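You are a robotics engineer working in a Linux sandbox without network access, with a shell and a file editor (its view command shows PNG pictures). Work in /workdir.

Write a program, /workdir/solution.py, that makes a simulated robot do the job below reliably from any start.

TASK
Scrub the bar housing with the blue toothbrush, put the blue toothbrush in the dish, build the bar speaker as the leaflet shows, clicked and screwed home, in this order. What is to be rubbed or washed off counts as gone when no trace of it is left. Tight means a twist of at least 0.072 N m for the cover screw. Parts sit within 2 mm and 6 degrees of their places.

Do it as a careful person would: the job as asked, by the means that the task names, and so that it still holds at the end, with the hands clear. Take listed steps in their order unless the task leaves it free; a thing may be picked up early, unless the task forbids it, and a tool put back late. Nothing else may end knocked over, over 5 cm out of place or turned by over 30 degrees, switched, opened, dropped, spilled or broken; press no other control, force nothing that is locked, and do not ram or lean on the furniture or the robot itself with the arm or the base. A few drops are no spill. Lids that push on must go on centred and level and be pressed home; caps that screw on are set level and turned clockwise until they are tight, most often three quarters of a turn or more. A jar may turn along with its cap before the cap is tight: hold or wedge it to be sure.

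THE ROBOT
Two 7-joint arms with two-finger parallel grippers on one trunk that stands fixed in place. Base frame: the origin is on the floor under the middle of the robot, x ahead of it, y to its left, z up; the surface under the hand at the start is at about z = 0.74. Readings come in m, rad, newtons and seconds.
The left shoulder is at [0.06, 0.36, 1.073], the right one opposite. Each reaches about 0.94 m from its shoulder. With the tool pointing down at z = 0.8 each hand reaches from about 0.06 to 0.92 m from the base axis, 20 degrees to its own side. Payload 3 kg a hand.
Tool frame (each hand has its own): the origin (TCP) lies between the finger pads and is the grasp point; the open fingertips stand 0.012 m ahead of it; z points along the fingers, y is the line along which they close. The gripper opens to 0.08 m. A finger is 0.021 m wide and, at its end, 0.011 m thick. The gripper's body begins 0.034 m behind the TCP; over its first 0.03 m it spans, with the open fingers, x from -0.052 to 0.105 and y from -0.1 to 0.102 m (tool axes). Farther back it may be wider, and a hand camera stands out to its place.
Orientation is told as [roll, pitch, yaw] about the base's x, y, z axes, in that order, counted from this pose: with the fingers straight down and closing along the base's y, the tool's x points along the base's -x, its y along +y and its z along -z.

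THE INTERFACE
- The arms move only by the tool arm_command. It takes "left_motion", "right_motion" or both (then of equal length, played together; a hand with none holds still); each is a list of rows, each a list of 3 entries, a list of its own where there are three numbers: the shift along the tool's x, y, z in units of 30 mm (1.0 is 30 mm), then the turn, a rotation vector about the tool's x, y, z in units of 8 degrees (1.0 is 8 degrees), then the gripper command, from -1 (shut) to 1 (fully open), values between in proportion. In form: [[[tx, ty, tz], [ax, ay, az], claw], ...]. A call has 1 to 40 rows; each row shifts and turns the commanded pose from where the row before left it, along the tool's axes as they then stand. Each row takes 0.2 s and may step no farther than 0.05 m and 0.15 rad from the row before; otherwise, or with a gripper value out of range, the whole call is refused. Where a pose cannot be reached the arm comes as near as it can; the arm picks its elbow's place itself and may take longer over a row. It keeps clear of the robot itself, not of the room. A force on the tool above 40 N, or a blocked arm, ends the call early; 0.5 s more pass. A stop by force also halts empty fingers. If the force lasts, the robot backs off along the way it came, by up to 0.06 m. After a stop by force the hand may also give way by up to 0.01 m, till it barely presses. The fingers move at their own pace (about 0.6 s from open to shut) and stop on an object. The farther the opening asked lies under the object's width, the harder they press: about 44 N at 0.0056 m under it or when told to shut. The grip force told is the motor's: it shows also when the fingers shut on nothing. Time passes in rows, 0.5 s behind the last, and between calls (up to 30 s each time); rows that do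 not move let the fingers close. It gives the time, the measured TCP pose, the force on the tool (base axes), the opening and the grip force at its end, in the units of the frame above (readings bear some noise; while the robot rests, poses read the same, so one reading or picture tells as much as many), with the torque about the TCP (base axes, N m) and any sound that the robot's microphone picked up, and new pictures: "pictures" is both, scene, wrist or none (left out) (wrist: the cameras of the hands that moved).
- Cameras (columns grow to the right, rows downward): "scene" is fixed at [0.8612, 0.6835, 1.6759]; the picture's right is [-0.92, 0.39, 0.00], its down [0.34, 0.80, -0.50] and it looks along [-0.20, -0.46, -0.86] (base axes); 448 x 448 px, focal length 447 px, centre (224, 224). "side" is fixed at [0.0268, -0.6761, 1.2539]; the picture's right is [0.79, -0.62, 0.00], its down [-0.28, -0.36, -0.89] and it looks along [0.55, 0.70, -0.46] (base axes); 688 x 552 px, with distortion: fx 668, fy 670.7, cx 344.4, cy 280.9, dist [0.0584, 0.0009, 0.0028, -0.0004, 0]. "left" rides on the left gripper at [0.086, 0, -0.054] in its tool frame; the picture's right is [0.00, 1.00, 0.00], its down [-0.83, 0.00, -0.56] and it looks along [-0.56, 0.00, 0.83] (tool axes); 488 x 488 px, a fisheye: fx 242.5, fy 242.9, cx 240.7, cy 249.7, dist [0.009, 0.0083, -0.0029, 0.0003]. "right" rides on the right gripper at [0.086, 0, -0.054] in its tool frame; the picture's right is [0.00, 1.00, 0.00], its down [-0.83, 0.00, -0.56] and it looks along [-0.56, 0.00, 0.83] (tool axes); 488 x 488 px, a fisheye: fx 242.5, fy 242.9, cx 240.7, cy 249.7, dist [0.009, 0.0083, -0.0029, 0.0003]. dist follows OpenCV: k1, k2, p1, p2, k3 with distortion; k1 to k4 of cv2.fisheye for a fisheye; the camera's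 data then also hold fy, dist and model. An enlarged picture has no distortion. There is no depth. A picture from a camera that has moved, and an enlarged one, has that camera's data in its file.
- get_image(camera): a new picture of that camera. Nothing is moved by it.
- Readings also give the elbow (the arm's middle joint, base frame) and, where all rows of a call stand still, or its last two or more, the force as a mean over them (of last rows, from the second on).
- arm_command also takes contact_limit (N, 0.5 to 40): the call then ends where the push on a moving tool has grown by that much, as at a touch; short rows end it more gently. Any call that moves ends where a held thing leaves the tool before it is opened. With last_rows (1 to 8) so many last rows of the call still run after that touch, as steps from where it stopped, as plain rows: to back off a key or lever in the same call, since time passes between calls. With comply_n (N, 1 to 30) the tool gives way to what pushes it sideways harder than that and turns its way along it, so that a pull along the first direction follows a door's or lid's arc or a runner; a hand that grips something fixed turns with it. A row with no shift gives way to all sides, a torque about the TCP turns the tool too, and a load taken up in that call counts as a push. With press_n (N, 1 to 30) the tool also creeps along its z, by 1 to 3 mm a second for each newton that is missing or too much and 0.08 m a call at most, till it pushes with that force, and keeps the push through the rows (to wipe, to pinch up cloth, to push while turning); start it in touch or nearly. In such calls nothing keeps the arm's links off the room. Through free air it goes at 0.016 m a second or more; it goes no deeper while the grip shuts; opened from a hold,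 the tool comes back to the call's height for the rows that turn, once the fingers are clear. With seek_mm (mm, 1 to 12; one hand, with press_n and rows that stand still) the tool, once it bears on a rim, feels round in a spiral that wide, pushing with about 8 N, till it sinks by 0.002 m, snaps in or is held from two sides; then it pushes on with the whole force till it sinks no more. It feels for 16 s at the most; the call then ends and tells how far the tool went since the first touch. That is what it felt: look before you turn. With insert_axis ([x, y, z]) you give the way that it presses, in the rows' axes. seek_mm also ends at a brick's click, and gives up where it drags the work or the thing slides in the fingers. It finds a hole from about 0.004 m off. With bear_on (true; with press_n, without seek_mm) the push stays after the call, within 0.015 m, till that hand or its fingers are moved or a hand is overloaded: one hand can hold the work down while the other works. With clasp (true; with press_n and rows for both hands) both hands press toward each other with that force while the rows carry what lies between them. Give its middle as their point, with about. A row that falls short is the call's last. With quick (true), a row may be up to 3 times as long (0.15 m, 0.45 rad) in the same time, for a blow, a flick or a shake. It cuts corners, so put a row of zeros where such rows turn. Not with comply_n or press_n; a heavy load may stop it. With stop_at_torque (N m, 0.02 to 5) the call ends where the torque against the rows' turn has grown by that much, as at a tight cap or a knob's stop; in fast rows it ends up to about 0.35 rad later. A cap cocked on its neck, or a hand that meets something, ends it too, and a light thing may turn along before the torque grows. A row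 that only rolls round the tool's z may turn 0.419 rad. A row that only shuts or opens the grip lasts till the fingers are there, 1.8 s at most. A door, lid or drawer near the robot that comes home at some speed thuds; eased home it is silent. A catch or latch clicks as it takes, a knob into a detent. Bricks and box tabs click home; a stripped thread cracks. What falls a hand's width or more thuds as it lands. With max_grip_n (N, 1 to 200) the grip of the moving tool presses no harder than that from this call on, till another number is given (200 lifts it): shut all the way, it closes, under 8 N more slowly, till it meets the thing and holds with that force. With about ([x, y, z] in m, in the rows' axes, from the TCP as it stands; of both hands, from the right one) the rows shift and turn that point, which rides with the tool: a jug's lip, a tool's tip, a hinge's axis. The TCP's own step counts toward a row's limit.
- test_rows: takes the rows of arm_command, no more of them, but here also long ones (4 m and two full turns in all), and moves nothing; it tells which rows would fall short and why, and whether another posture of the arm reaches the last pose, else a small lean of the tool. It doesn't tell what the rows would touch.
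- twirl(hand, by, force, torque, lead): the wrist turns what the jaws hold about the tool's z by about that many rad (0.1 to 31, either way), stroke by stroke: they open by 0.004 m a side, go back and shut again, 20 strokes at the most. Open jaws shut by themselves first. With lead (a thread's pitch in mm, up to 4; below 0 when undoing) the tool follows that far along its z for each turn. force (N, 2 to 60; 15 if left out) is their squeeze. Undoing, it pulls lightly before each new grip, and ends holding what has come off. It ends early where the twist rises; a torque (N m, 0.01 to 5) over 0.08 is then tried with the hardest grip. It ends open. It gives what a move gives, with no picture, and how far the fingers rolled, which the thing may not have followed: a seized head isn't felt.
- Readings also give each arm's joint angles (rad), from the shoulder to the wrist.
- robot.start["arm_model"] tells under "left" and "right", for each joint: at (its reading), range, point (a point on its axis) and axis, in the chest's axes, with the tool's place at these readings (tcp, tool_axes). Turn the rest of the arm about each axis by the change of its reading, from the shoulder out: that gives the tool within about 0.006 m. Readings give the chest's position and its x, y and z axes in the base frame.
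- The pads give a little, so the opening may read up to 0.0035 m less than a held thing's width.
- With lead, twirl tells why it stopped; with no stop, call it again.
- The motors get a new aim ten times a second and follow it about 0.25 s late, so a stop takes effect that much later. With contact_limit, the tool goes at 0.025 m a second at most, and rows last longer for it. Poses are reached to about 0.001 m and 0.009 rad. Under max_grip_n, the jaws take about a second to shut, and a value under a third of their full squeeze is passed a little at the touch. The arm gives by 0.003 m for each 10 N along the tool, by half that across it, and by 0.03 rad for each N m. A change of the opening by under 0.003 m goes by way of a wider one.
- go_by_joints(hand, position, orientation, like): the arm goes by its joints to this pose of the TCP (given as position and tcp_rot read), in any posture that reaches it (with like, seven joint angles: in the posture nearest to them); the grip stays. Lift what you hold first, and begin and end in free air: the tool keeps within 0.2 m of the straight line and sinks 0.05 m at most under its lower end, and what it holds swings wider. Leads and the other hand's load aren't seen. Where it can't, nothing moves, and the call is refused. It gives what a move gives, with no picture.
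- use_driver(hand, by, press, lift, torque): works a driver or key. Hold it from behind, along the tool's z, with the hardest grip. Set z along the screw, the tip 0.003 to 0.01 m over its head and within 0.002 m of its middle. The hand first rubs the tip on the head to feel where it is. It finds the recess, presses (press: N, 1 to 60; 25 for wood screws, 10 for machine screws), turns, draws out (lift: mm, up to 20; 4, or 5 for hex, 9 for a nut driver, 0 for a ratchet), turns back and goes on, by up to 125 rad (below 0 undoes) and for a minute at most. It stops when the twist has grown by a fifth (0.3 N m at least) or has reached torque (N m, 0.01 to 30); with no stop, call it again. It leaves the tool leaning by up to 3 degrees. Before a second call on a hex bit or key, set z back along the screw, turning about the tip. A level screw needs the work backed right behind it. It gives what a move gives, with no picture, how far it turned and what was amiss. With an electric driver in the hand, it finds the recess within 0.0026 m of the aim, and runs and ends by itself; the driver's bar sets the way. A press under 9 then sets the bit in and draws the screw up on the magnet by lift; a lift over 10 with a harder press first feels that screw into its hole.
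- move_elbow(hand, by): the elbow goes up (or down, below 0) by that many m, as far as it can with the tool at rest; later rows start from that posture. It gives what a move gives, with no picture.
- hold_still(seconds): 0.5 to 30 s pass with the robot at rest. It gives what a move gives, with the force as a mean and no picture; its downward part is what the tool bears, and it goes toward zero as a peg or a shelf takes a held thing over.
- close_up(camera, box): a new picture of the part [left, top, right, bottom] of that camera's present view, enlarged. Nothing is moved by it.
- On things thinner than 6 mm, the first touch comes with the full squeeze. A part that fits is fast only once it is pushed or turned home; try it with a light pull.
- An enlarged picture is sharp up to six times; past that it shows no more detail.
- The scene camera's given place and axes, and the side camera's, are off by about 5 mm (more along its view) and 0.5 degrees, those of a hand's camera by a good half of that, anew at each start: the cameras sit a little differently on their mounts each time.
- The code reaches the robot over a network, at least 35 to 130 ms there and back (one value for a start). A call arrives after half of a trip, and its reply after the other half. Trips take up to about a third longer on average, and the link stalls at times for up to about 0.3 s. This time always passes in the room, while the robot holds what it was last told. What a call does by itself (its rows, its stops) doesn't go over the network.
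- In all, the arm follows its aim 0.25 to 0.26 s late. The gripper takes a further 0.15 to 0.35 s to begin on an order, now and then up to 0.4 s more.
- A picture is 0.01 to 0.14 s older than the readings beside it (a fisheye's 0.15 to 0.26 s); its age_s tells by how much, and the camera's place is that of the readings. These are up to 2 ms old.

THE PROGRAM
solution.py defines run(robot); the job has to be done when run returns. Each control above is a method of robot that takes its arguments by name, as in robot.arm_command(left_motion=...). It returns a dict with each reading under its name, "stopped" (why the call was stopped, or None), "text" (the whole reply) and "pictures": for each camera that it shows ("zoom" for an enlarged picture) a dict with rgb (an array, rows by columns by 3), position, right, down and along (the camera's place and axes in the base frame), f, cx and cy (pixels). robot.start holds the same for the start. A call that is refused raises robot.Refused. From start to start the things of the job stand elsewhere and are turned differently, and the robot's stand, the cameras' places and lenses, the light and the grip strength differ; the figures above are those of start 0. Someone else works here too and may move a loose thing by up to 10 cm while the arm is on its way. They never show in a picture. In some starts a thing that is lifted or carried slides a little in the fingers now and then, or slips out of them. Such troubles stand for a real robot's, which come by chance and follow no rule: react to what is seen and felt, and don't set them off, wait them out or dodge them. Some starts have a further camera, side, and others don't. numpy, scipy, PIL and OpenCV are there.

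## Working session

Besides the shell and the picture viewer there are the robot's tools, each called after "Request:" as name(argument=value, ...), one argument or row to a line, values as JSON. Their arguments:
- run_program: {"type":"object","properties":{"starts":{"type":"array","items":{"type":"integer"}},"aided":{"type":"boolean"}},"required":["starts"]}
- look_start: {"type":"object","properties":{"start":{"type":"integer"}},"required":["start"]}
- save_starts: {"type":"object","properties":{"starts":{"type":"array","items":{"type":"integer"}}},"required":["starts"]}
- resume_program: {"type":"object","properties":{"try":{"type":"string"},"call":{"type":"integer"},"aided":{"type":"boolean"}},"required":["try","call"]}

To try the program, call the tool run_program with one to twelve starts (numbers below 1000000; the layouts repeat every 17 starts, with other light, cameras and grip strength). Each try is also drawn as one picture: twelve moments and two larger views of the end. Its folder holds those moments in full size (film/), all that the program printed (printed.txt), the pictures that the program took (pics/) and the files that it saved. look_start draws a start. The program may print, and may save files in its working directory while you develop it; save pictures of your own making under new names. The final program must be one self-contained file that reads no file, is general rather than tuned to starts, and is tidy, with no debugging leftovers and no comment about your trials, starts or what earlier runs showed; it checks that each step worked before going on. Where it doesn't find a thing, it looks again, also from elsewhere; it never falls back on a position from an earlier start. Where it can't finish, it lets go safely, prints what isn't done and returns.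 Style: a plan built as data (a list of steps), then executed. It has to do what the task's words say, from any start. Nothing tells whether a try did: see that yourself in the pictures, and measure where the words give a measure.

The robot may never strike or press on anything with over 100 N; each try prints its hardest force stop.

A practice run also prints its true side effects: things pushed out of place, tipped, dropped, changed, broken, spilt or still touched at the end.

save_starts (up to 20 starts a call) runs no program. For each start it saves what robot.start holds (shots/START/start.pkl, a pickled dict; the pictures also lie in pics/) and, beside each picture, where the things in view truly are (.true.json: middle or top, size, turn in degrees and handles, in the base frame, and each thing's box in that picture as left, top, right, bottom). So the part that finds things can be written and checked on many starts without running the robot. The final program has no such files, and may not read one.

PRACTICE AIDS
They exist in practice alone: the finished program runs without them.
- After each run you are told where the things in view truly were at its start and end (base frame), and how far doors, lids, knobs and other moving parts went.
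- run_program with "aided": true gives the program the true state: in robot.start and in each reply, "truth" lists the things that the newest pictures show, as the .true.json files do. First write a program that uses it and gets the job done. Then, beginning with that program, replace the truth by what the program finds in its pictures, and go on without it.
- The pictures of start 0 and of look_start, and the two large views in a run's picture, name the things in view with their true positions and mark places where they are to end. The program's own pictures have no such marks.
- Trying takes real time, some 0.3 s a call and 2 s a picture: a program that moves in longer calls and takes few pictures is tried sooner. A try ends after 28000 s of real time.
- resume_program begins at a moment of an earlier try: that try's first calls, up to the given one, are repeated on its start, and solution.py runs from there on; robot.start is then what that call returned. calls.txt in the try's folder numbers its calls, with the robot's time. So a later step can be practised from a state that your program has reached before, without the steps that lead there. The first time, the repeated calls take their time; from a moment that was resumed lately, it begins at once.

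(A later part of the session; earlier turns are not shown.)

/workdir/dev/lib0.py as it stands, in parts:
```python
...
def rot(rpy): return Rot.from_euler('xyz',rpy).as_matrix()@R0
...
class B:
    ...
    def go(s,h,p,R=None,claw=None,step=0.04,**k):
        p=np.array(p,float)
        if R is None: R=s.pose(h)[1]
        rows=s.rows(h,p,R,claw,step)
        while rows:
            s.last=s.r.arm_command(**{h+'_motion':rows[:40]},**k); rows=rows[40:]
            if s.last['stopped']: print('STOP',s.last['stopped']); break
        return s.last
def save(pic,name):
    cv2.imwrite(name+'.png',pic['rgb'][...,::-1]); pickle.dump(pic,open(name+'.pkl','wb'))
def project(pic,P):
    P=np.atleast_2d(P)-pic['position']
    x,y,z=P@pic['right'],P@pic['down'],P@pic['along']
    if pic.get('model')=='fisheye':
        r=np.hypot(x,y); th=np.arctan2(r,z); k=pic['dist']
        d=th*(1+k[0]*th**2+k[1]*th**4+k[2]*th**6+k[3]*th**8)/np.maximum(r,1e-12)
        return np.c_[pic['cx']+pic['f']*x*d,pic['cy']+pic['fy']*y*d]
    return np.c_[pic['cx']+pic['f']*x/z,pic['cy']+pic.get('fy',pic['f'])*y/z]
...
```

View /tmp/leaf.png

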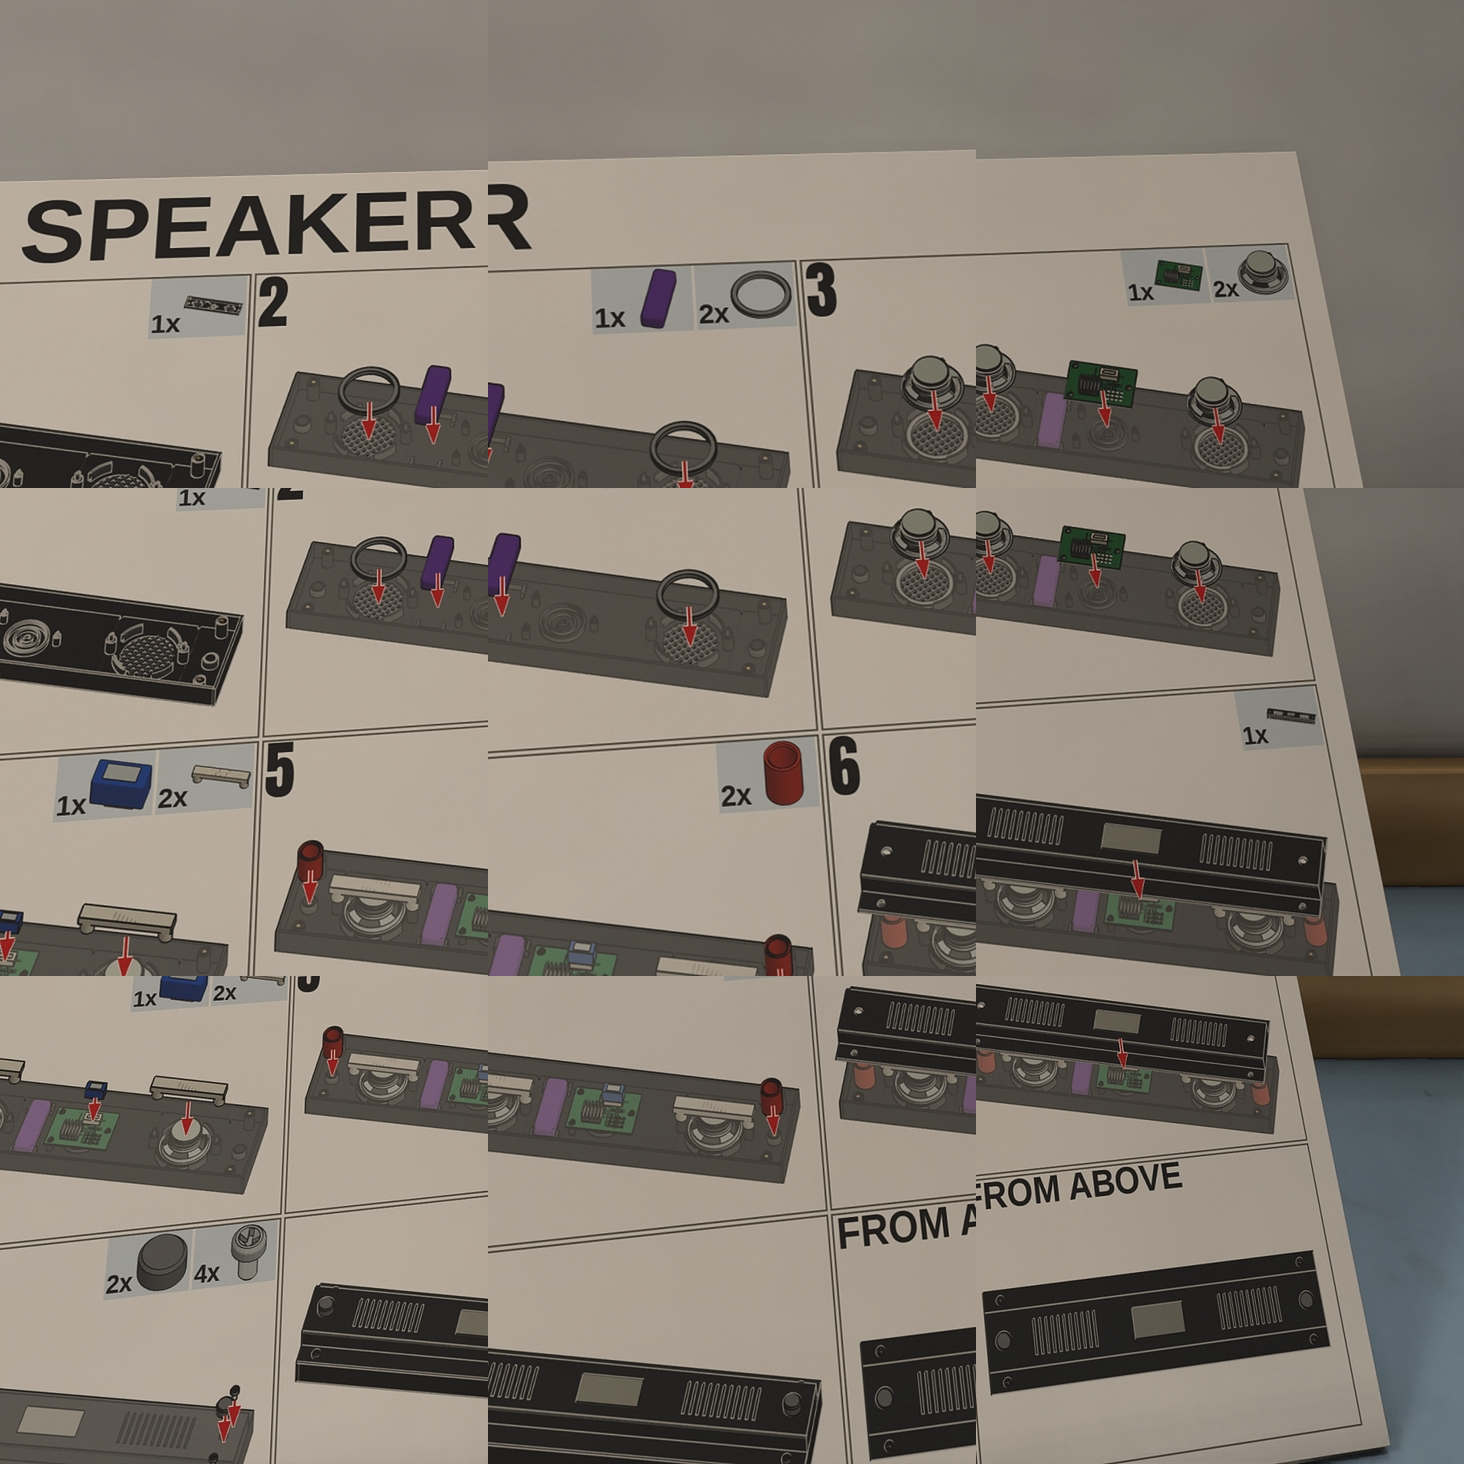

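```bash
cd /workdir
cat >> dev/lib0.py <<'E'
def zoom_at(robot,h,cam,P,half):
    """close-up centred on world point P, half-size in px"""
    u,v=project(cam,np.array(P))[0]
    r=robot.close_up(camera=h,box=[int(u-half),int(v-half),int(u+half),int(v+half)])
    return r['pictures']['zoom']
CAMP=np.array([0.086,0,-0.054]); CAMA=np.array([-0.5626,0,0.8268])
def view_pose(P,dist,pitch=0.598,yaw=0.,roll=0.):
    R=rot([roll,pitch,yaw]); c=np.array(P)-R@CAMA*dist
    return c-R@CAMP,R
E
cat > solution.py <<'E'
import sys, os
sys.path.insert(0,'/workdir/dev')
from lib0 import *
def run(robot):
    b=B(robot)
    b.go('right',[0.5,-0.35,1.07])
    for k,y in enumerate([0.22,0.145,0.07,-0.005,-0.08]):
        P=[0.515,y,0.755]
        p,R=view_pose(P,0.25)
        r=b.go('left',p,R,pictures='wrist')
        cam=r['pictures']['left']
        print(r['left_position'],r['left_tcp_rot'],p,cam['position'],cam['along'])
        save(zoom_at(robot,'left',cam,P,55),f'h{k}')
    b.go('left',[0.5,0.35,1.07],rot([0,0,0]))
    for k,P in enumerate([[0.45,-0.25,0.745],[0.55,-0.2,0.745],[0.5,-0.36,0.745],[0.63,-0.22,0.745],[0.63,-0.33,0.745]]):
        p,R=view_pose(P,0.25)
        r=b.go('right',p,R,pictures='wrist')
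        cam=r['pictures']['right']
        print(r['right_position'],r['right_tcp_rot'],p,cam['position'],cam['along'])
        save(zoom_at(robot,'right',cam,P,65),f'r{k}')
        save(cam,f'rw{k}')
E
cat > dev/mont.py <<'E'
import sys,glob
from PIL import Image
out=sys.argv[1]; nc=int(sys.argv[2]); fs=sys.argv[3:]
ims=[Image.open(f) for f in fs]
w=max(i.width for i in ims); h=max(i.height for i in ims)
im=Image.new('RGB',(w*nc,h*((len(ims)+nc-1)//nc)))
for k,p in enumerate(ims): im.paste(p,(w*(k%nc),h*(k//nc)))
im.save(out)
E
```

```text
(no output)
```

Request:
run_program(
  starts=[0],
)

```text
start 0: the program ran to its end; ended at 20 s after 22 calls; force stops 2, the hardest at 63 N; side effects: bar tools power was pushed out of place; bar tools power is still touched; picture: runs/004_start0/film.png
truly, at the start (base frame, m): blue toothbrush middle [0.76, 0.229, 0.758], turned -90.0 degrees; bar housing middle [0.515, 0.07, 0.764], turned -90.0 degrees; bar dish top [0.775, -0.015, 0.744], turned -90.0 degrees; bar cover middle [0.659, 0.106, 0.754], turned -90.0 degrees; driver gasket middle [0.484, 0.463, 0.752], turned -92.0 degrees; bar driver middle [0.666, 0.408, 0.753], turned 30.0 degrees; bass tube middle [0.628, 0.512, 0.755], turned -124.0 degrees; driver gasket middle [0.48, 0.369, 0.752], turned -90.0 degrees; bar driver middle [0.724, 0.572, 0.753], turned 50.0 degrees; bass tube middle [0.783, 0.385, 0.755], turned 30.0 degrees; bar battery middle [0.553, -0.242, 0.749], turned -18.0 degrees; main board middle [0.446, -0.249, 0.754], turned 166.0 degrees; driver clamp middle [0.423, 0.151, 0.751], turned -94.0 degrees; rubber foot middle [0.526, -0.362, 0.747], turned -3.0 degrees; driver clamp middle [0.887, 0.376, 0.751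], turned -130.0 degrees; rubber foot middle [0.481, -0.375, 0.747], turned -113.0 degrees
truly, at the end (base frame, m): blue toothbrush middle [0.76, 0.229, 0.758], turned -90.0 degrees; bar housing middle [0.515, 0.07, 0.764], turned -90.0 degrees; bar dish top [0.775, -0.015, 0.744], turned -90.0 degrees; bar cover middle [0.659, 0.106, 0.754], turned -90.0 degrees; driver gasket middle [0.484, 0.463, 0.752], turned -92.0 degrees; bar driver middle [0.666, 0.408, 0.753], turned 30.0 degrees; bass tube middle [0.628, 0.512, 0.755], turned -124.0 degrees; driver gasket middle [0.48, 0.369, 0.752], turned -90.0 degrees; bar driver middle [0.724, 0.572, 0.753], turned 50.0 degrees; bass tube middle [0.783, 0.385, 0.755], turned 30.0 degrees; bar battery middle [0.553, -0.242, 0.749], turned -18.0 degrees; main board middle [0.446, -0.249, 0.754], turned 166.0 degrees; driver clamp middle [0.423, 0.151, 0.751], turned -94.0 degrees; rubber foot middle [0.526, -0.362, 0.747], turned -3.0 degrees; driver clamp middle [0.887, 0.376, 0.751], turned -130.0 degrees; rubber foot middle [0.481, -0.375, 0.747], turned -113.0 degrees
[0.5536, 0.2194, 0.9119] [-0.005, 0.597, -0.004] [0.55580246 0.22       0.91196838] [0.5121 0.2191 1.0052] [-0.     -0.0033 -1.    ]
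[0.5571, 0.1457, 0.9134] [0.012, 0.599, 0.009] [0.55580246 0.145      0.91196838] [0.5155 0.1439 1.0068] [-0.0015  0.0115 -0.9999]
[0.5567, 0.0705, 0.9149] [0.0, 0.595, 0.002] [0.55580246 0.07       0.91196838] [0.5149 0.0698 1.008 ] [ 2.1e-03  6.0e-04 -1.0e+00]
[0.5549, -0.0067, 0.9105] [-0.005, 0.599, -0.004] [ 0.55580246 -0.005       0.91196838] [ 0.5137 -0.0067  1.0036] [-0.001  -0.0033 -1.    ]
[0.5547, -0.0814, 0.9099] [-0.002, 0.597, -0.001] [ 0.55580246 -0.08        0.91196838] [ 0.5132 -0.0819  1.0032] [ 3.e-04 -7.e-04 -1.e+00]
[0.4902, -0.2508, 0.9041] [-0.003, 0.599, -0.003] [ 0.49080246 -0.25        0.90196838] [ 0.4482 -0.2501  0.9966] [-0.0014 -0.0023 -1.    ]
[0.5931, -0.2011, 0.9024] [-0.004, 0.595, -0.005] [ 0.59080246 -0.2         0.90196838] [ 0.5504 -0.2005  0.995 ] [ 0.0021 -0.0023 -1.    ]
[0.5416, -0.3569, 0.9005] [0.009, 0.601, 0.009] [ 0.54080246 -0.36        0.90196838] [ 0.4995 -0.357   0.9931] [-0.0022  0.0086 -1.    ]
STOP stopped in row 4 (right hand): the force on the tool passed its limit at 41 N (the readings are from after the stop); the commanded pose is now the measured one
[0.6058, -0.2887, 0.9031] [0.019, 0.581, 0.014] [ 0.67080246 -0.22        0.90196838] [ 0.5619 -0.2899  0.9951] [ 0.0156  0.0176 -0.9997]
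STOP stopped in row 2 (right hand): the force on the tool passed its limit at 63 N (the readings are from after the stop); the commanded pose is now the measured one
[0.6214, -0.3069, 0.9007] [0.028, 0.557, 0.092] [ 0.67080246 -0.33        0.90196838] [ 0.5753 -0.3118  0.9916] [ 0.0392  0.028  -0.9989]
```

```bash
cd /workdir/runs/004_start0; python3 - <<'E'
import cv2,numpy as np
ims=[cv2.imread(f'h{k}.png') for k in range(5)]
for i in ims: print(i.shape)
g=lambda i:(255*(i/255.)**0.6).astype(np.uint8)
ims=[g(cv2.resize(i,(488,488))) for i in ims[::-1]]
cv2.imwrite('/tmp/a.png',np.vstack([np.hstack(ims[:3]),np.hstack(ims[3:]+[ims[0]*0])]))
E
python3 /workdir/dev/mont.py /tmp/b.png 3 r0.png r1.png r2.png rw0.png rw1.png rw2.png
```

```text
(488, 488, 3)
(488, 488, 3)
(488, 488, 3)
(488, 488, 3)
(488, 488, 3)
```

View /tmp/a.png

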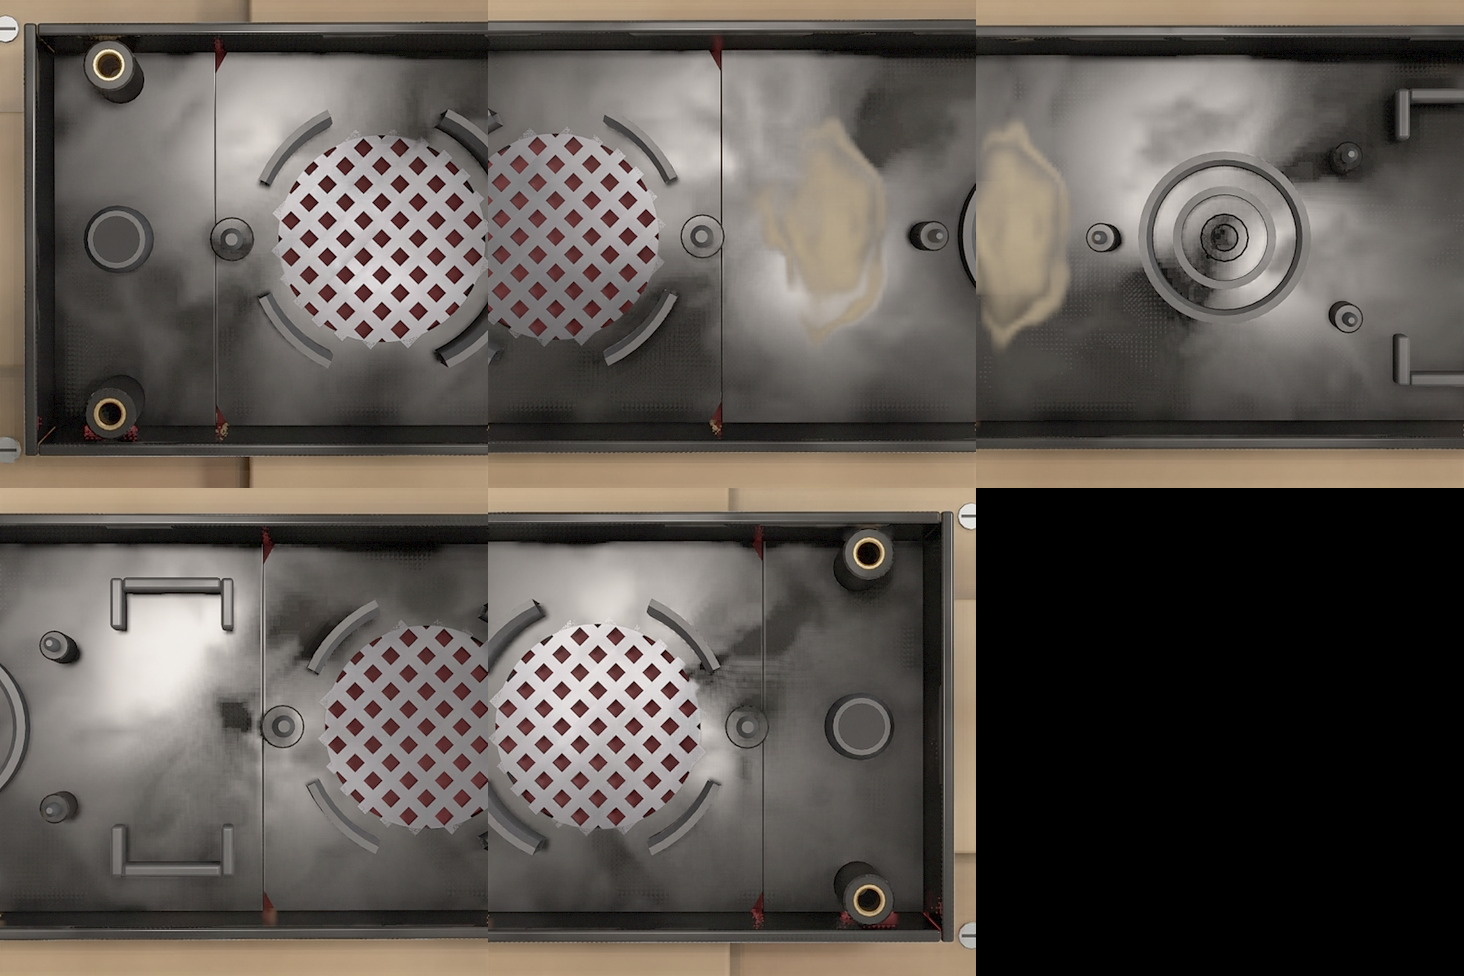

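View /tmp/b.png

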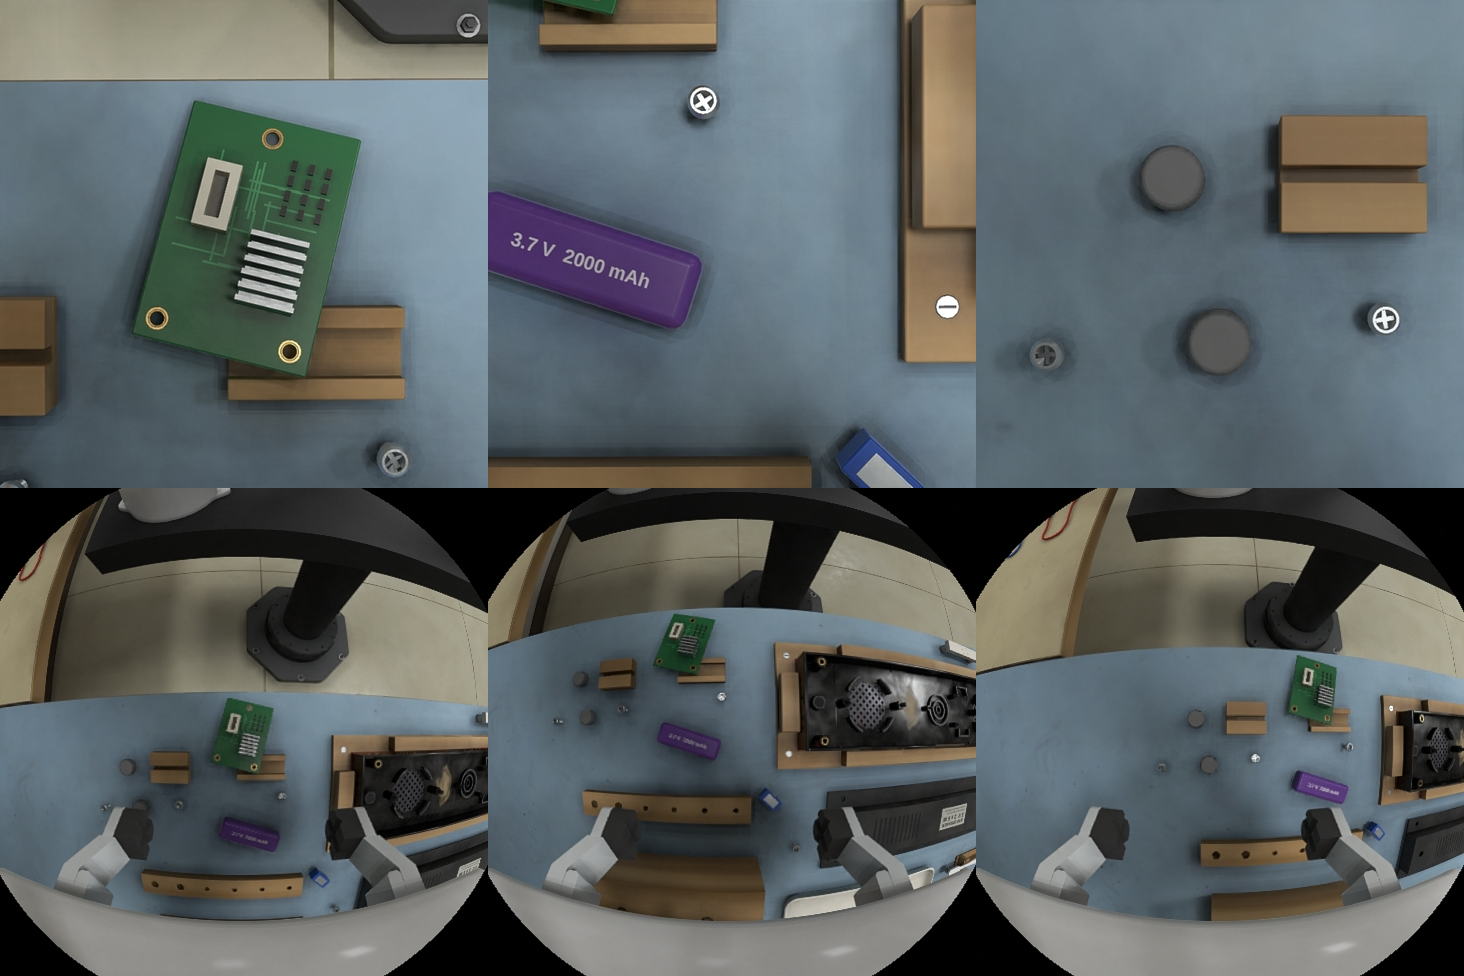

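```bash
cd /workdir; cat > dev/lib0.py <<'E'
import numpy as np, cv2, pickle, time
from scipy.spatial.transform import Rotation as Rot
np.set_printoptions(precision=4,suppress=True,linewidth=160)
R0=np.diag([-1.,1,-1])
def rot(rpy): return Rot.from_euler('xyz',rpy).as_matrix()@R0
def rpy(R): return Rot.from_matrix(R@R0.T).as_euler('xyz')
class B:
    def __init__(s,robot):
        s.r=robot; s.last=robot.start
        if 'left_position' not in s.last: s.last=robot.hold_still(seconds=0.5)
        s.claw={'left':1.,'right':1.}
        for h in s.claw: s.claw[h]=1. if s.last[h+'_grip_force']<2 and s.last[h+'_opening']>0.078 else (-1. if s.last[h+'_grip_force']>2 else s.last[h+'_opening']/0.04-1)
        s.cmd={h:s.pose(h) for h in s.claw}
    def pose(s,h): return np.array(s.last[h+'_position']),rot(s.last[h+'_tcp_rot'])
    def rows(s,h,p,R,claw=None,step=0.04,astep=0.13):
        p0,Ra=s.cmd[h]
        rv=Rot.from_matrix(Ra.T@R).as_rotvec()
        n=int(max(1,np.ceil(np.linalg.norm(p-p0)/step),np.ceil(np.linalg.norm(rv)/astep)))
        if claw is not None: s.claw[h]=claw
        out=[]
        for i in range(n):
            Ri=Ra@Rot.from_rotvec(rv*i/n).as_matrix()
            out.append([list(Ri.T@(p-p0)/n/0.03),list(rv/n/np.radians(8)),s.claw[h]])
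        return out
    def go(s,h,p=None,R=None,claw=None,step=0.04,tail=0,**k):
        p=s.cmd[h][0] if p is None else np.array(p,float)
        if R is None: R=s.cmd[h][1]
        rows=s.rows(h,p,R,claw,step)+[[[0,0,0],[0,0,0],s.claw[h]]]*tail
        s.cmd[h]=(p,R)
        while rows:
            s.last=s.r.arm_command(**{h+'_motion':rows[:40]},**k); rows=rows[40:]
            if s.last['stopped']:
                print('STOP',s.last['stopped']); s.cmd[h]=s.pose(h); break
        return s.last
    def err(s,h):
        p,R=s.pose(h); return (p-s.cmd[h][0])*1000, Rot.from_matrix(R@s.cmd[h][1].T).as_rotvec()*1000
def save(pic,name):
    cv2.imwrite(name+'.png',pic['rgb'][...,::-1]); pickle.dump(pic,open(name+'.pkl','wb'))
def project(pic,P):
    P=np.atleast_2d(P)-pic['position']
    x,y,z=P@pic['right'],P@pic['down'],P@pic['along']
    if pic.get('model')=='fisheye':
        r=np.hypot(x,y); th=np.arctan2(r,z); k=pic['dist']
        d=th*(1+k[0]*th**2+k[1]*th**4+k[2]*th**6+k[3]*th**8)/np.maximum(r,1e-12)
        return np.c_[pic['cx']+pic['f']*x*d,pic['cy']+pic['fy']*y*d]
    return np.c_[pic['cx']+pic['f']*x/z,pic['cy']+pic.get('fy',pic['f'])*y/z]
def ray(pic,uv):
    uv=np.atleast_2d(np.array(uv,float))
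    a=(uv[:,0]-pic['cx'])/pic['f']; b=(uv[:,1]-pic['cy'])/pic.get('fy',pic['f'])
    if pic.get('model')=='fisheye':
        rd=np.hypot(a,b); th=rd.copy(); k=pic['dist']
        for _ in range(10): th=rd/(1+k[0]*th**2+k[1]*th**4+k[2]*th**6+k[3]*th**8)
        s=np.sin(th)/np.maximum(rd,1e-12); d=np.c_[a*s,b*s,np.cos(th)]
    else: d=np.c_[a,b,np.ones_like(a)]
    d=d@np.array([pic['right'],pic['down'],pic['along']])
    return d/np.linalg.norm(d,axis=1,keepdims=True)
def onz(pic,uv,z):
    d=ray(pic,uv); return pic['position']+d*((z-pic['position'][2])/d[:,2])[:,None]
def zoom_at(robot,h,cam,P,half):
    u,v=project(cam,np.array(P))[0]
    r=robot.close_up(camera=h,box=[int(u-half),int(v-half),int(u+half),int(v+half)])
    z=r['pictures']['zoom']; z['truth']=r.get('truth')
    return z
CAMP=np.array([0.086,0,-0.054]); CAMA=np.array([-0.5626,0,0.8268])
def view_pose(P,dist,pitch=0.598,yaw=0.,roll=0.):
    R=rot([roll,pitch,yaw]); c=np.array(P)-R@CAMA*dist
    return c-R@CAMP,R
E
cat > solution.py <<'E'
import sys, os
sys.path.insert(0,'/workdir/dev')
from lib0 import *
def run(robot):
    b=B(robot); t0=time.time()
    h='left'
    b.go(h,[0.5,0.2,0.9],rot([0,0,0])); print(b.err(h))
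    for i in range(3):
        b.last=robot.hold_still(seconds=0.5); print('still',b.err(h))
    for d in [[1,0,0],[1,0,0],[-0.5,0,0],[-.5,0,0],[0,0.5,0],[0,0.5,0],[0,-0.3,0],[0,0,-1],[0,0,-1],[0,0,-20],[0,0,20],[0,20,0],[0,-20,0],[20,0,0],[-20,0,0]]:
        b.go(h,b.cmd[h][0]+np.array(d)/1000); print(d,b.err(h),b.last['left_force'],b.last['time_s'])
    print('t',time.time()-t0)
    def shot(h,P,name,dist=0.17,pitch=-0.35,yaw=0,half=40):
        p,R=view_pose(P,dist,pitch,yaw)
        print(name,p)
        b.go(h,[p[0],p[1],max(0.9,p[2])],R)
        r=b.go(h,p,R,pictures='wrist')
        z=zoom_at(robot,h,r['pictures'][h],P,half); save(z,name)
        print([t['name'] for t in z['truth']] if z['truth'] else None)
        b.go(h,[p[0],p[1],max(0.9,p[2])],R)
    shot('left',[0.666,0.408,0.753],'a_driver',0.2,-0.3,half=45)
    shot('left',[0.628,0.512,0.753],'a_tube',0.2,-0.3,half=40)
    shot('left',[0.48,0.463,0.753],'a_gasket',0.2,-0.3,half=45)
    shot('left',[0.423,0.151,0.751],'a_clamp',0.22,-0.3,half=55)
    shot('left',[0.76,0.229,0.758],'a_brush',0.3,-0.3,half=90)
    shot('left',[0.515,0.2,0.758],'a_h1',0.25,-0.2,half=70)
    shot('left',[0.515,0.07,0.758],'a_h2',0.25,-0.2,half=70)
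    b.go('left',[0.5,0.35,1.07],rot([0,0,0]))
    shot('right',[0.446,-0.249,0.754],'a_board',0.2,-0.3,half=50)
    shot('right',[0.481,-0.375,0.747],'a_foot',0.2,-0.3,half=40)
    shot('right',[0.505,-0.19,0.747],'a_screw',0.2,-0.3,half=40)
    b.go('right',[0.45,-0.25,1.0])
    shot('right',[0.7,-0.28,0.87],'a_tools',0.4,-0.8,half=90)
    shot('right',[0.625,-0.16,0.75],'a_plug',0.3,-0.2,half=40)
    print('t',time.time()-t0)
E
```

```text
(no output)
```

Request:
run_program(
  starts=[0],
  aided=true,
)

```text
start 0: the program ran to its end; ended at 66 s after 69 calls; force stops 0; side effects: none; picture: runs/005_start0/film.png
truly, at the start (base frame, m): blue toothbrush middle [0.76, 0.229, 0.758], turned -90.0 degrees; bar housing middle [0.515, 0.07, 0.764], turned -90.0 degrees; bar dish top [0.775, -0.015, 0.744], turned -90.0 degrees; bar cover middle [0.659, 0.106, 0.754], turned -90.0 degrees; driver gasket middle [0.484, 0.463, 0.752], turned -92.0 degrees; bar driver middle [0.666, 0.408, 0.753], turned 30.0 degrees; bass tube middle [0.628, 0.512, 0.755], turned -124.0 degrees; driver gasket middle [0.48, 0.369, 0.752], turned -90.0 degrees; bar driver middle [0.724, 0.572, 0.753], turned 50.0 degrees; bass tube middle [0.783, 0.385, 0.755], turned 30.0 degrees; bar battery middle [0.553, -0.242, 0.749], turned -18.0 degrees; main board middle [0.446, -0.249, 0.754], turned 166.0 degrees; driver clamp middle [0.423, 0.151, 0.751], turned -94.0 degrees; rubber foot middle [0.526, -0.362, 0.747], turned -3.0 degrees; driver clamp middle [0.887, 0.376, 0.751], turned -130.0 degrees; rubber foot middle [0.481, -0.375, 0.747], turned -113.0 degrees
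truly, at the end (base frame, m): blue toothbrush middle [0.76, 0.229, 0.758], turned -90.0 degrees; bar housing middle [0.515, 0.07, 0.764], turned -90.0 degrees; bar dish top [0.775, -0.015, 0.744], turned -90.0 degrees; bar cover middle [0.659, 0.106, 0.754], turned -90.0 degrees; driver gasket middle [0.484, 0.463, 0.752], turned -92.0 degrees; bar driver middle [0.666, 0.408, 0.753], turned 30.0 degrees; bass tube middle [0.628, 0.512, 0.755], turned -124.0 degrees; driver gasket middle [0.48, 0.369, 0.752], turned -90.0 degrees; bar driver middle [0.724, 0.572, 0.753], turned 50.0 degrees; bass tube middle [0.783, 0.385, 0.755], turned 30.0 degrees; bar battery middle [0.553, -0.242, 0.749], turned -18.0 degrees; main board middle [0.446, -0.249, 0.754], turned 166.0 degrees; driver clamp middle [0.423, 0.151, 0.751], turned -94.0 degrees; rubber foot middle [0.526, -0.362, 0.747], turned -3.0 degrees; driver clamp middle [0.887, 0.376, 0.751], turned -130.0 degrees; rubber foot middle [0.481, -0.375, 0.747], turned -113.0 degrees
bber foot', 'driver clamp', 'rubber foot']
a_clamp [0.3491 0.151  0.862 ]
['blue toothbrush', 'bar housing', 'bar dish', 'bar cover', 'driver gasket', 'bar driver', 'bass tube', 'driver gasket', 'bar driver', 'bass tube', 'bar battery', 'main board', 'driver clamp', 'rubber foot', 'driver clamp', 'rubber foot']
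a_brush [0.6236 0.229  0.9189]
['blue toothbrush', 'bar housing', 'bar dish', 'bar cover', 'driver gasket', 'bar driver', 'bass tube', 'driver gasket', 'bar driver', 'bass tube', 'bar battery', 'main board', 'driver clamp', 'rubber foot', 'driver clamp', 'rubber foot']
a_h1 [0.4311 0.2    0.8968]
['blue toothbrush', 'bar housing', 'bar dish', 'bar cover', 'driver gasket', 'bar driver', 'bass tube', 'driver gasket', 'bar driver', 'bass tube', 'bar battery', 'main board', 'driver clamp', 'rubber foot', 'driver clamp', 'rubber foot']
a_h2 [0.4311 0.07   0.8968]
['blue toothbrush', 'bar housing', 'bar dish', 'bar cover', 'driver gasket', 'bar driver', 'bass tube', 'driver gasket', 'bar driver', 'bass tube', 'bar battery', 'main board', 'driver clamp', 'rubber foot', 'driver clamp', 'rubber foot']
a_board [ 0.3878 -0.249   0.8525]
['blue toothbrush', 'bar housing', 'bar dish', 'bar cover', 'driver gasket', 'bar driver', 'bass tube', 'driver gasket', 'bar driver', 'bass tube', 'bar battery', 'main board', 'driver clamp', 'rubber foot', 'driver clamp', 'rubber foot']
a_foot [ 0.4228 -0.375   0.8455]
['blue toothbrush', 'bar housing', 'bar dish', 'bar cover', 'driver gasket', 'bar driver', 'bass tube', 'driver gasket', 'bar driver', 'bass tube', 'bar battery', 'main board', 'driver clamp', 'rubber foot', 'driver clamp', 'rubber foot']
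a_screw [ 0.4468 -0.19    0.8455]
['blue toothbrush', 'bar housing', 'bar dish', 'bar cover', 'driver gasket', 'bar driver', 'bass tube', 'driver gasket', 'bar driver', 'bass tube', 'bar battery', 'main board', 'driver clamp', 'rubber foot', 'driver clamp', 'rubber foot']
a_tools [ 0.4046 -0.28    0.9631]
['blue toothbrush', 'bar housing', 'bar dish', 'bar cover', 'driver gasket', 'bar driver', 'bass tube', 'driver gasket', 'bar driver', 'bass tube', 'bar battery', 'main board', 'driver clamp', 'rubber foot', 'driver clamp', 'rubber foot']
a_plug [ 0.5053 -0.16    0.9237]
['blue toothbrush', 'bar housing', 'bar dish', 'bar cover', 'driver gasket', 'bar driver', 'bass tube', 'driver gasket', 'bar driver', 'bass tube', 'bar battery', 'main board', 'driver clamp', 'rubber foot', 'driver clamp', 'rubber foot']
t 76.56444811820984
```

```bash
cd /workdir/runs/005_start0; head -22 printed.txt | cut -c1-150; python3 /workdir/dev/mont.py /tmp/a.png 3 a_driver.png a_tube.png a_gasket.png a_clamp.png a_brush.png a_board.png;  python3 /workdir/dev/mont.py /tmp/b.png 3 a_h1.png a_h2.png a_foot.png a_screw.png a_tools.png a_plug.png
```

```text
(array([-2.2,  2.5,  0.6]), array([ 0.,  0., -2.]))
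still (array([-2.2,  2.5,  0.5]), array([ 0.,  0., -2.]))
still (array([-2.2,  2.5,  0.5]), array([ 0.,  0., -2.]))
still (array([-2.2,  2.5,  0.5]), array([ 0.,  0., -2.]))
[1, 0, 0] (array([-0.9,  1.6, -0.8]), array([ 0.002,  2.   , -2.   ])) [-0.5, 0.6, -0.1] 5.7
[1, 0, 0] (array([-0.9,  1. ,  0.5]), array([ 0.,  0., -2.])) [-0.3, 0.1, -0.3] 6.5
[-0.5, 0, 0] (array([-0.5,  1.1,  0.4]), array([ 0.,  0., -2.])) [-0.1, 0.7, -0.2] 7.3
[-0.5, 0, 0] (array([-0. ,  1.1,  0.4]), array([ 0.,  0., -2.])) [0.7, 0.2, 0.1] 8.1
[0, 0.5, 0] (array([-0. ,  0.6,  0.4]), array([ 0.,  0., -2.])) [0.0, -1.2, 0.3] 8.9
[0, 0.5, 0] (array([-0. ,  0.1,  0.4]), array([ 0.,  0., -2.])) [0.2, -0.3, 0.1] 9.7
[0, -0.3, 0] (array([-0.1,  0.6, -0.5]), array([ 0.,  0., -2.])) [0.7, 0.2, -0.2] 10.5
[0, 0, -1] (array([-0.1,  0.3, -0.4]), array([ 0.,  0., -2.])) [-0.5, 0.0, 0.2] 11.2
[0, 0, -1] (array([-0.1,  0.5, -0.6]), array([ 0.,  0., -2.])) [0.3, 0.1, 0.9] 12.0
[0, 0, -20] (array([-0. , -0. ,  1.3]), array([ 0.,  0., -2.])) [0.2, 0.5, 0.1] 12.8
[0, 0, 20] (array([ 0.3, -0. ,  1.8]), array([ 0.,  0., -2.])) [0.0, -1.1, 0.2] 13.6
[0, 20, 0] (array([0.6, 0.2, 1.5]), array([-2.   ,  0.002, -2.   ])) [0.4, -0.9, 0.4] 14.4
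[0, -20, 0] (array([-0.8, -0.3,  0.4]), array([ 2.   ,  2.   , -0.002])) [0.0, -0.2, -0.1] 15.2
[20, 0, 0] (array([0.5, 1. , 1.5]), array([ 0.002,  2.   , -2.   ])) [0.5, -0.3, 0.2] 15.9
[-20, 0, 0] (array([-0.4,  0.5,  0.8]), array([ 0.,  0., -2.])) [0.5, 1.0, -0.3] 16.7
t 13.412941694259644
a_driver [0.6078 0.408  0.8515]
['blue toothbrush', 'bar housing', 'bar dish', 'bar cover', 'driver gasket', 'bar driver', 'bass tube', 'driver gasket', 'bar driver', 'bass tube', 'b
```

View /tmp/a.png

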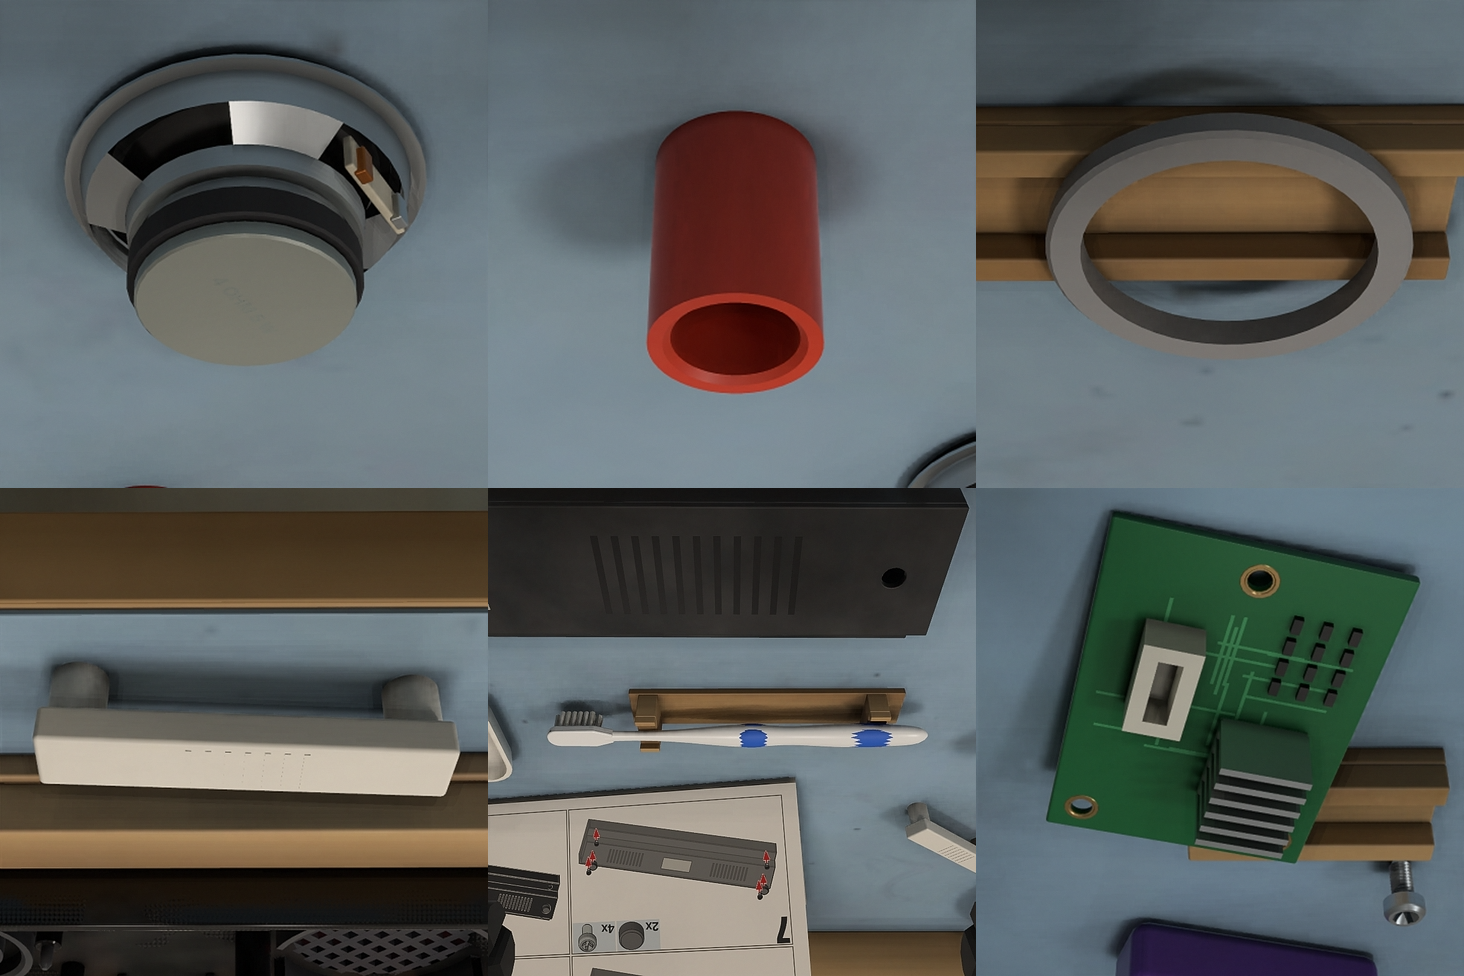

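View /tmp/b.png

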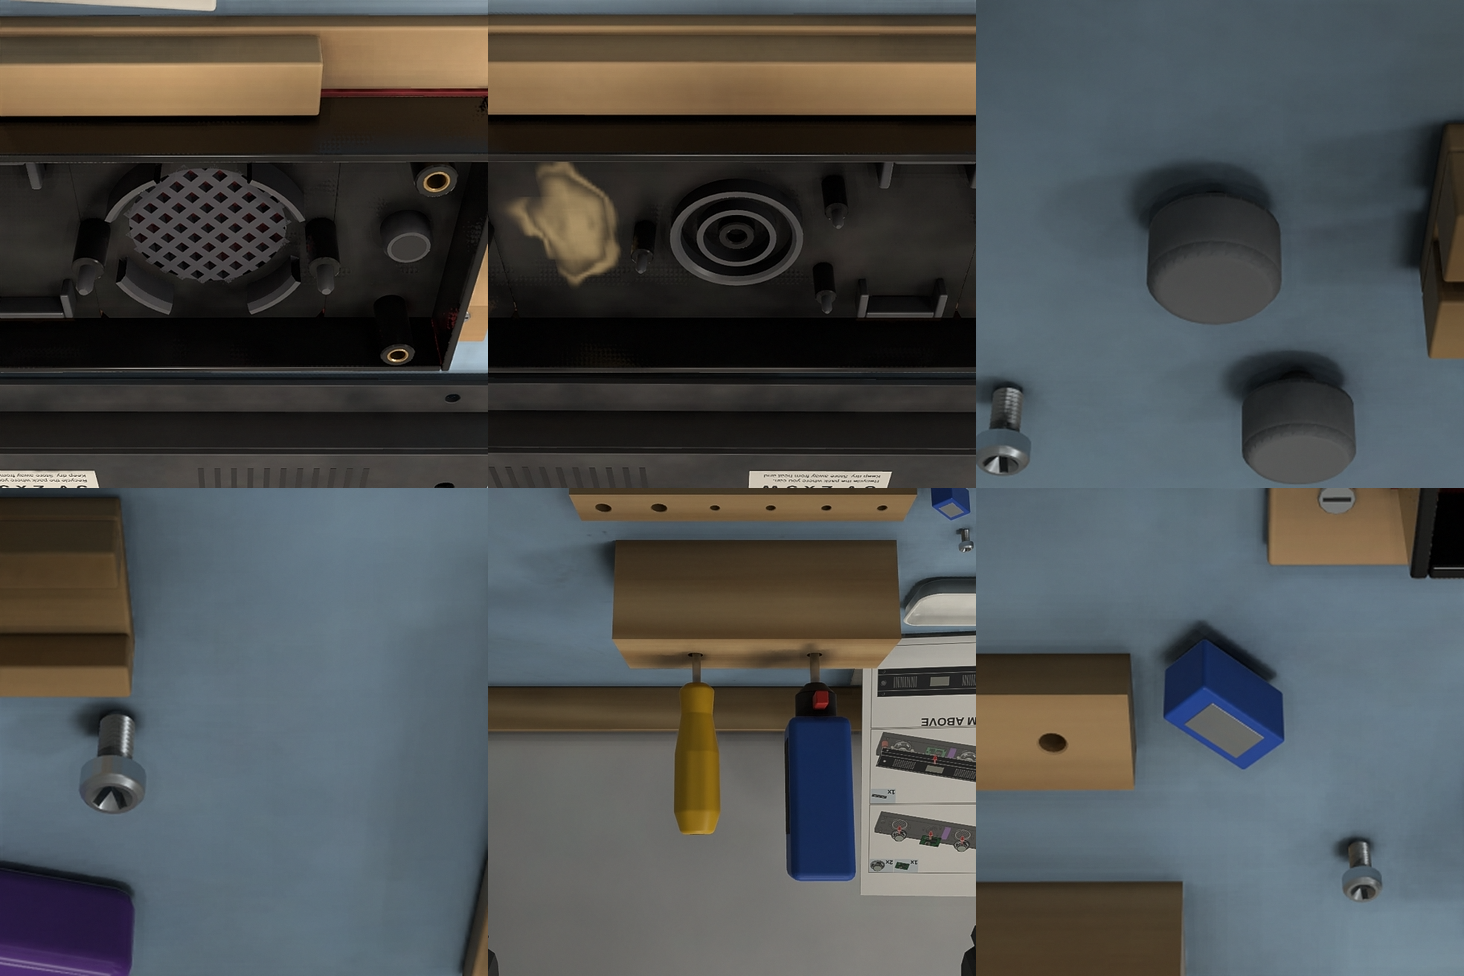

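```bash
cd /workdir
cat > solution.py <<'E'
import sys, os
sys.path.insert(0,'/workdir/dev')
from lib0 import *
def run(robot):
    b=B(robot); t0=time.time()
    rng=np.random.default_rng(1)
    log=[]
    for h,yc,yaws in (('left',0.25,(0,0.7,-0.7,1.4,-1.4,0)),('right',-0.11,(0,0.7,-0.7,0))):
        for k,yaw in enumerate(yaws):
            for j,(pitch,dist) in enumerate(((0.5,0.25),(0.0,0.22))):
                P=[0.515,yc,0.77]
                p,R=view_pose(P,dist if h=='left' else dist+0.08,pitch,yaw)
                r=b.go(h,p,R,pictures='wrist')
                cam=r['pictures'][h]
                z=zoom_at(robot,h,cam,P,65 if h=='left' else 50); z['tcp']=b.pose(h); z['cam']={a:v for a,v in cam.items() if a!='rgb'}; z['q']=r[h+'_joint angles']
                save(z,f'{h}{k}{j}')
        b.go(h,[0.45,0.35 if h=='left' else -0.35,1.07],rot([0,0,0]))
    print('t',time.time()-t0)
E
```

```text
(no output)
```

Request:
run_program(
  starts=[0],
)

```text
start 0: the program ran to its end; ended at 48 s after 42 calls; force stops 0; side effects: none; picture: runs/006_start0/film.png
truly, at the start (base frame, m): blue toothbrush middle [0.76, 0.229, 0.758], turned -90.0 degrees; bar housing middle [0.515, 0.07, 0.764], turned -90.0 degrees; bar dish top [0.775, -0.015, 0.744], turned -90.0 degrees; bar cover middle [0.659, 0.106, 0.754], turned -90.0 degrees; driver gasket middle [0.484, 0.463, 0.752], turned -92.0 degrees; bar driver middle [0.666, 0.408, 0.753], turned 30.0 degrees; bass tube middle [0.628, 0.512, 0.755], turned -124.0 degrees; driver gasket middle [0.48, 0.369, 0.752], turned -90.0 degrees; bar driver middle [0.724, 0.572, 0.753], turned 50.0 degrees; bass tube middle [0.783, 0.385, 0.755], turned 30.0 degrees; bar battery middle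 [0.553, -0.242, 0.749], turned -18.0 degrees; main board middle [0.446, -0.249, 0.754], turned 166.0 degrees; driver clamp middle [0.423, 0.151, 0.751], turned -94.0 degrees; rubber foot middle [0.526, -0.362, 0.747], turned -3.0 degrees; driver clamp middle [0.887, 0.376, 0.751], turned -130.0 degrees; rubber foot middle [0.481, -0.375, 0.747], turned -113.0 degrees
truly, at the end (base frame, m): blue toothbrush middle [0.76, 0.229, 0.758], turned -90.0 degrees; bar housing middle [0.515, 0.07, 0.764], turned -90.0 degrees; bar dish top [0.775, -0.015, 0.744], turned -90.0 degrees; bar cover middle [0.659, 0.106, 0.754], turned -90.0 degrees; driver gasket middle [0.484, 0.463, 0.752], turned -92.0 degrees; bar driver middle [0.666, 0.408, 0.753], turned 30.0 degrees; bass tube middle [0.628, 0.512, 0.755], turned -124.0 degrees; driver gasket middle [0.48, 0.369, 0.752], turned -90.0 degrees; bar driver middle [0.724, 0.572, 0.753], turned 50.0 degrees; bass tube middle [0.783, 0.385, 0.755], turned 30.0 degrees; bar battery middle [0.553, -0.242, 0.749], turned -18.0 degrees; main board middle [0.446, -0.249, 0.754], turned 166.0 degrees; driver clamp middle [0.423, 0.151, 0.751], turned -94.0 degrees; rubber foot middle [0.526, -0.362, 0.747], turned -3.0 degrees; driver clamp middle [0.887, 0.376, 0.751], turned -130.0 degrees; rubber foot middle [0.481, -0.375, 0.747], turned -113.0 degrees
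t 97.3381016254425
```

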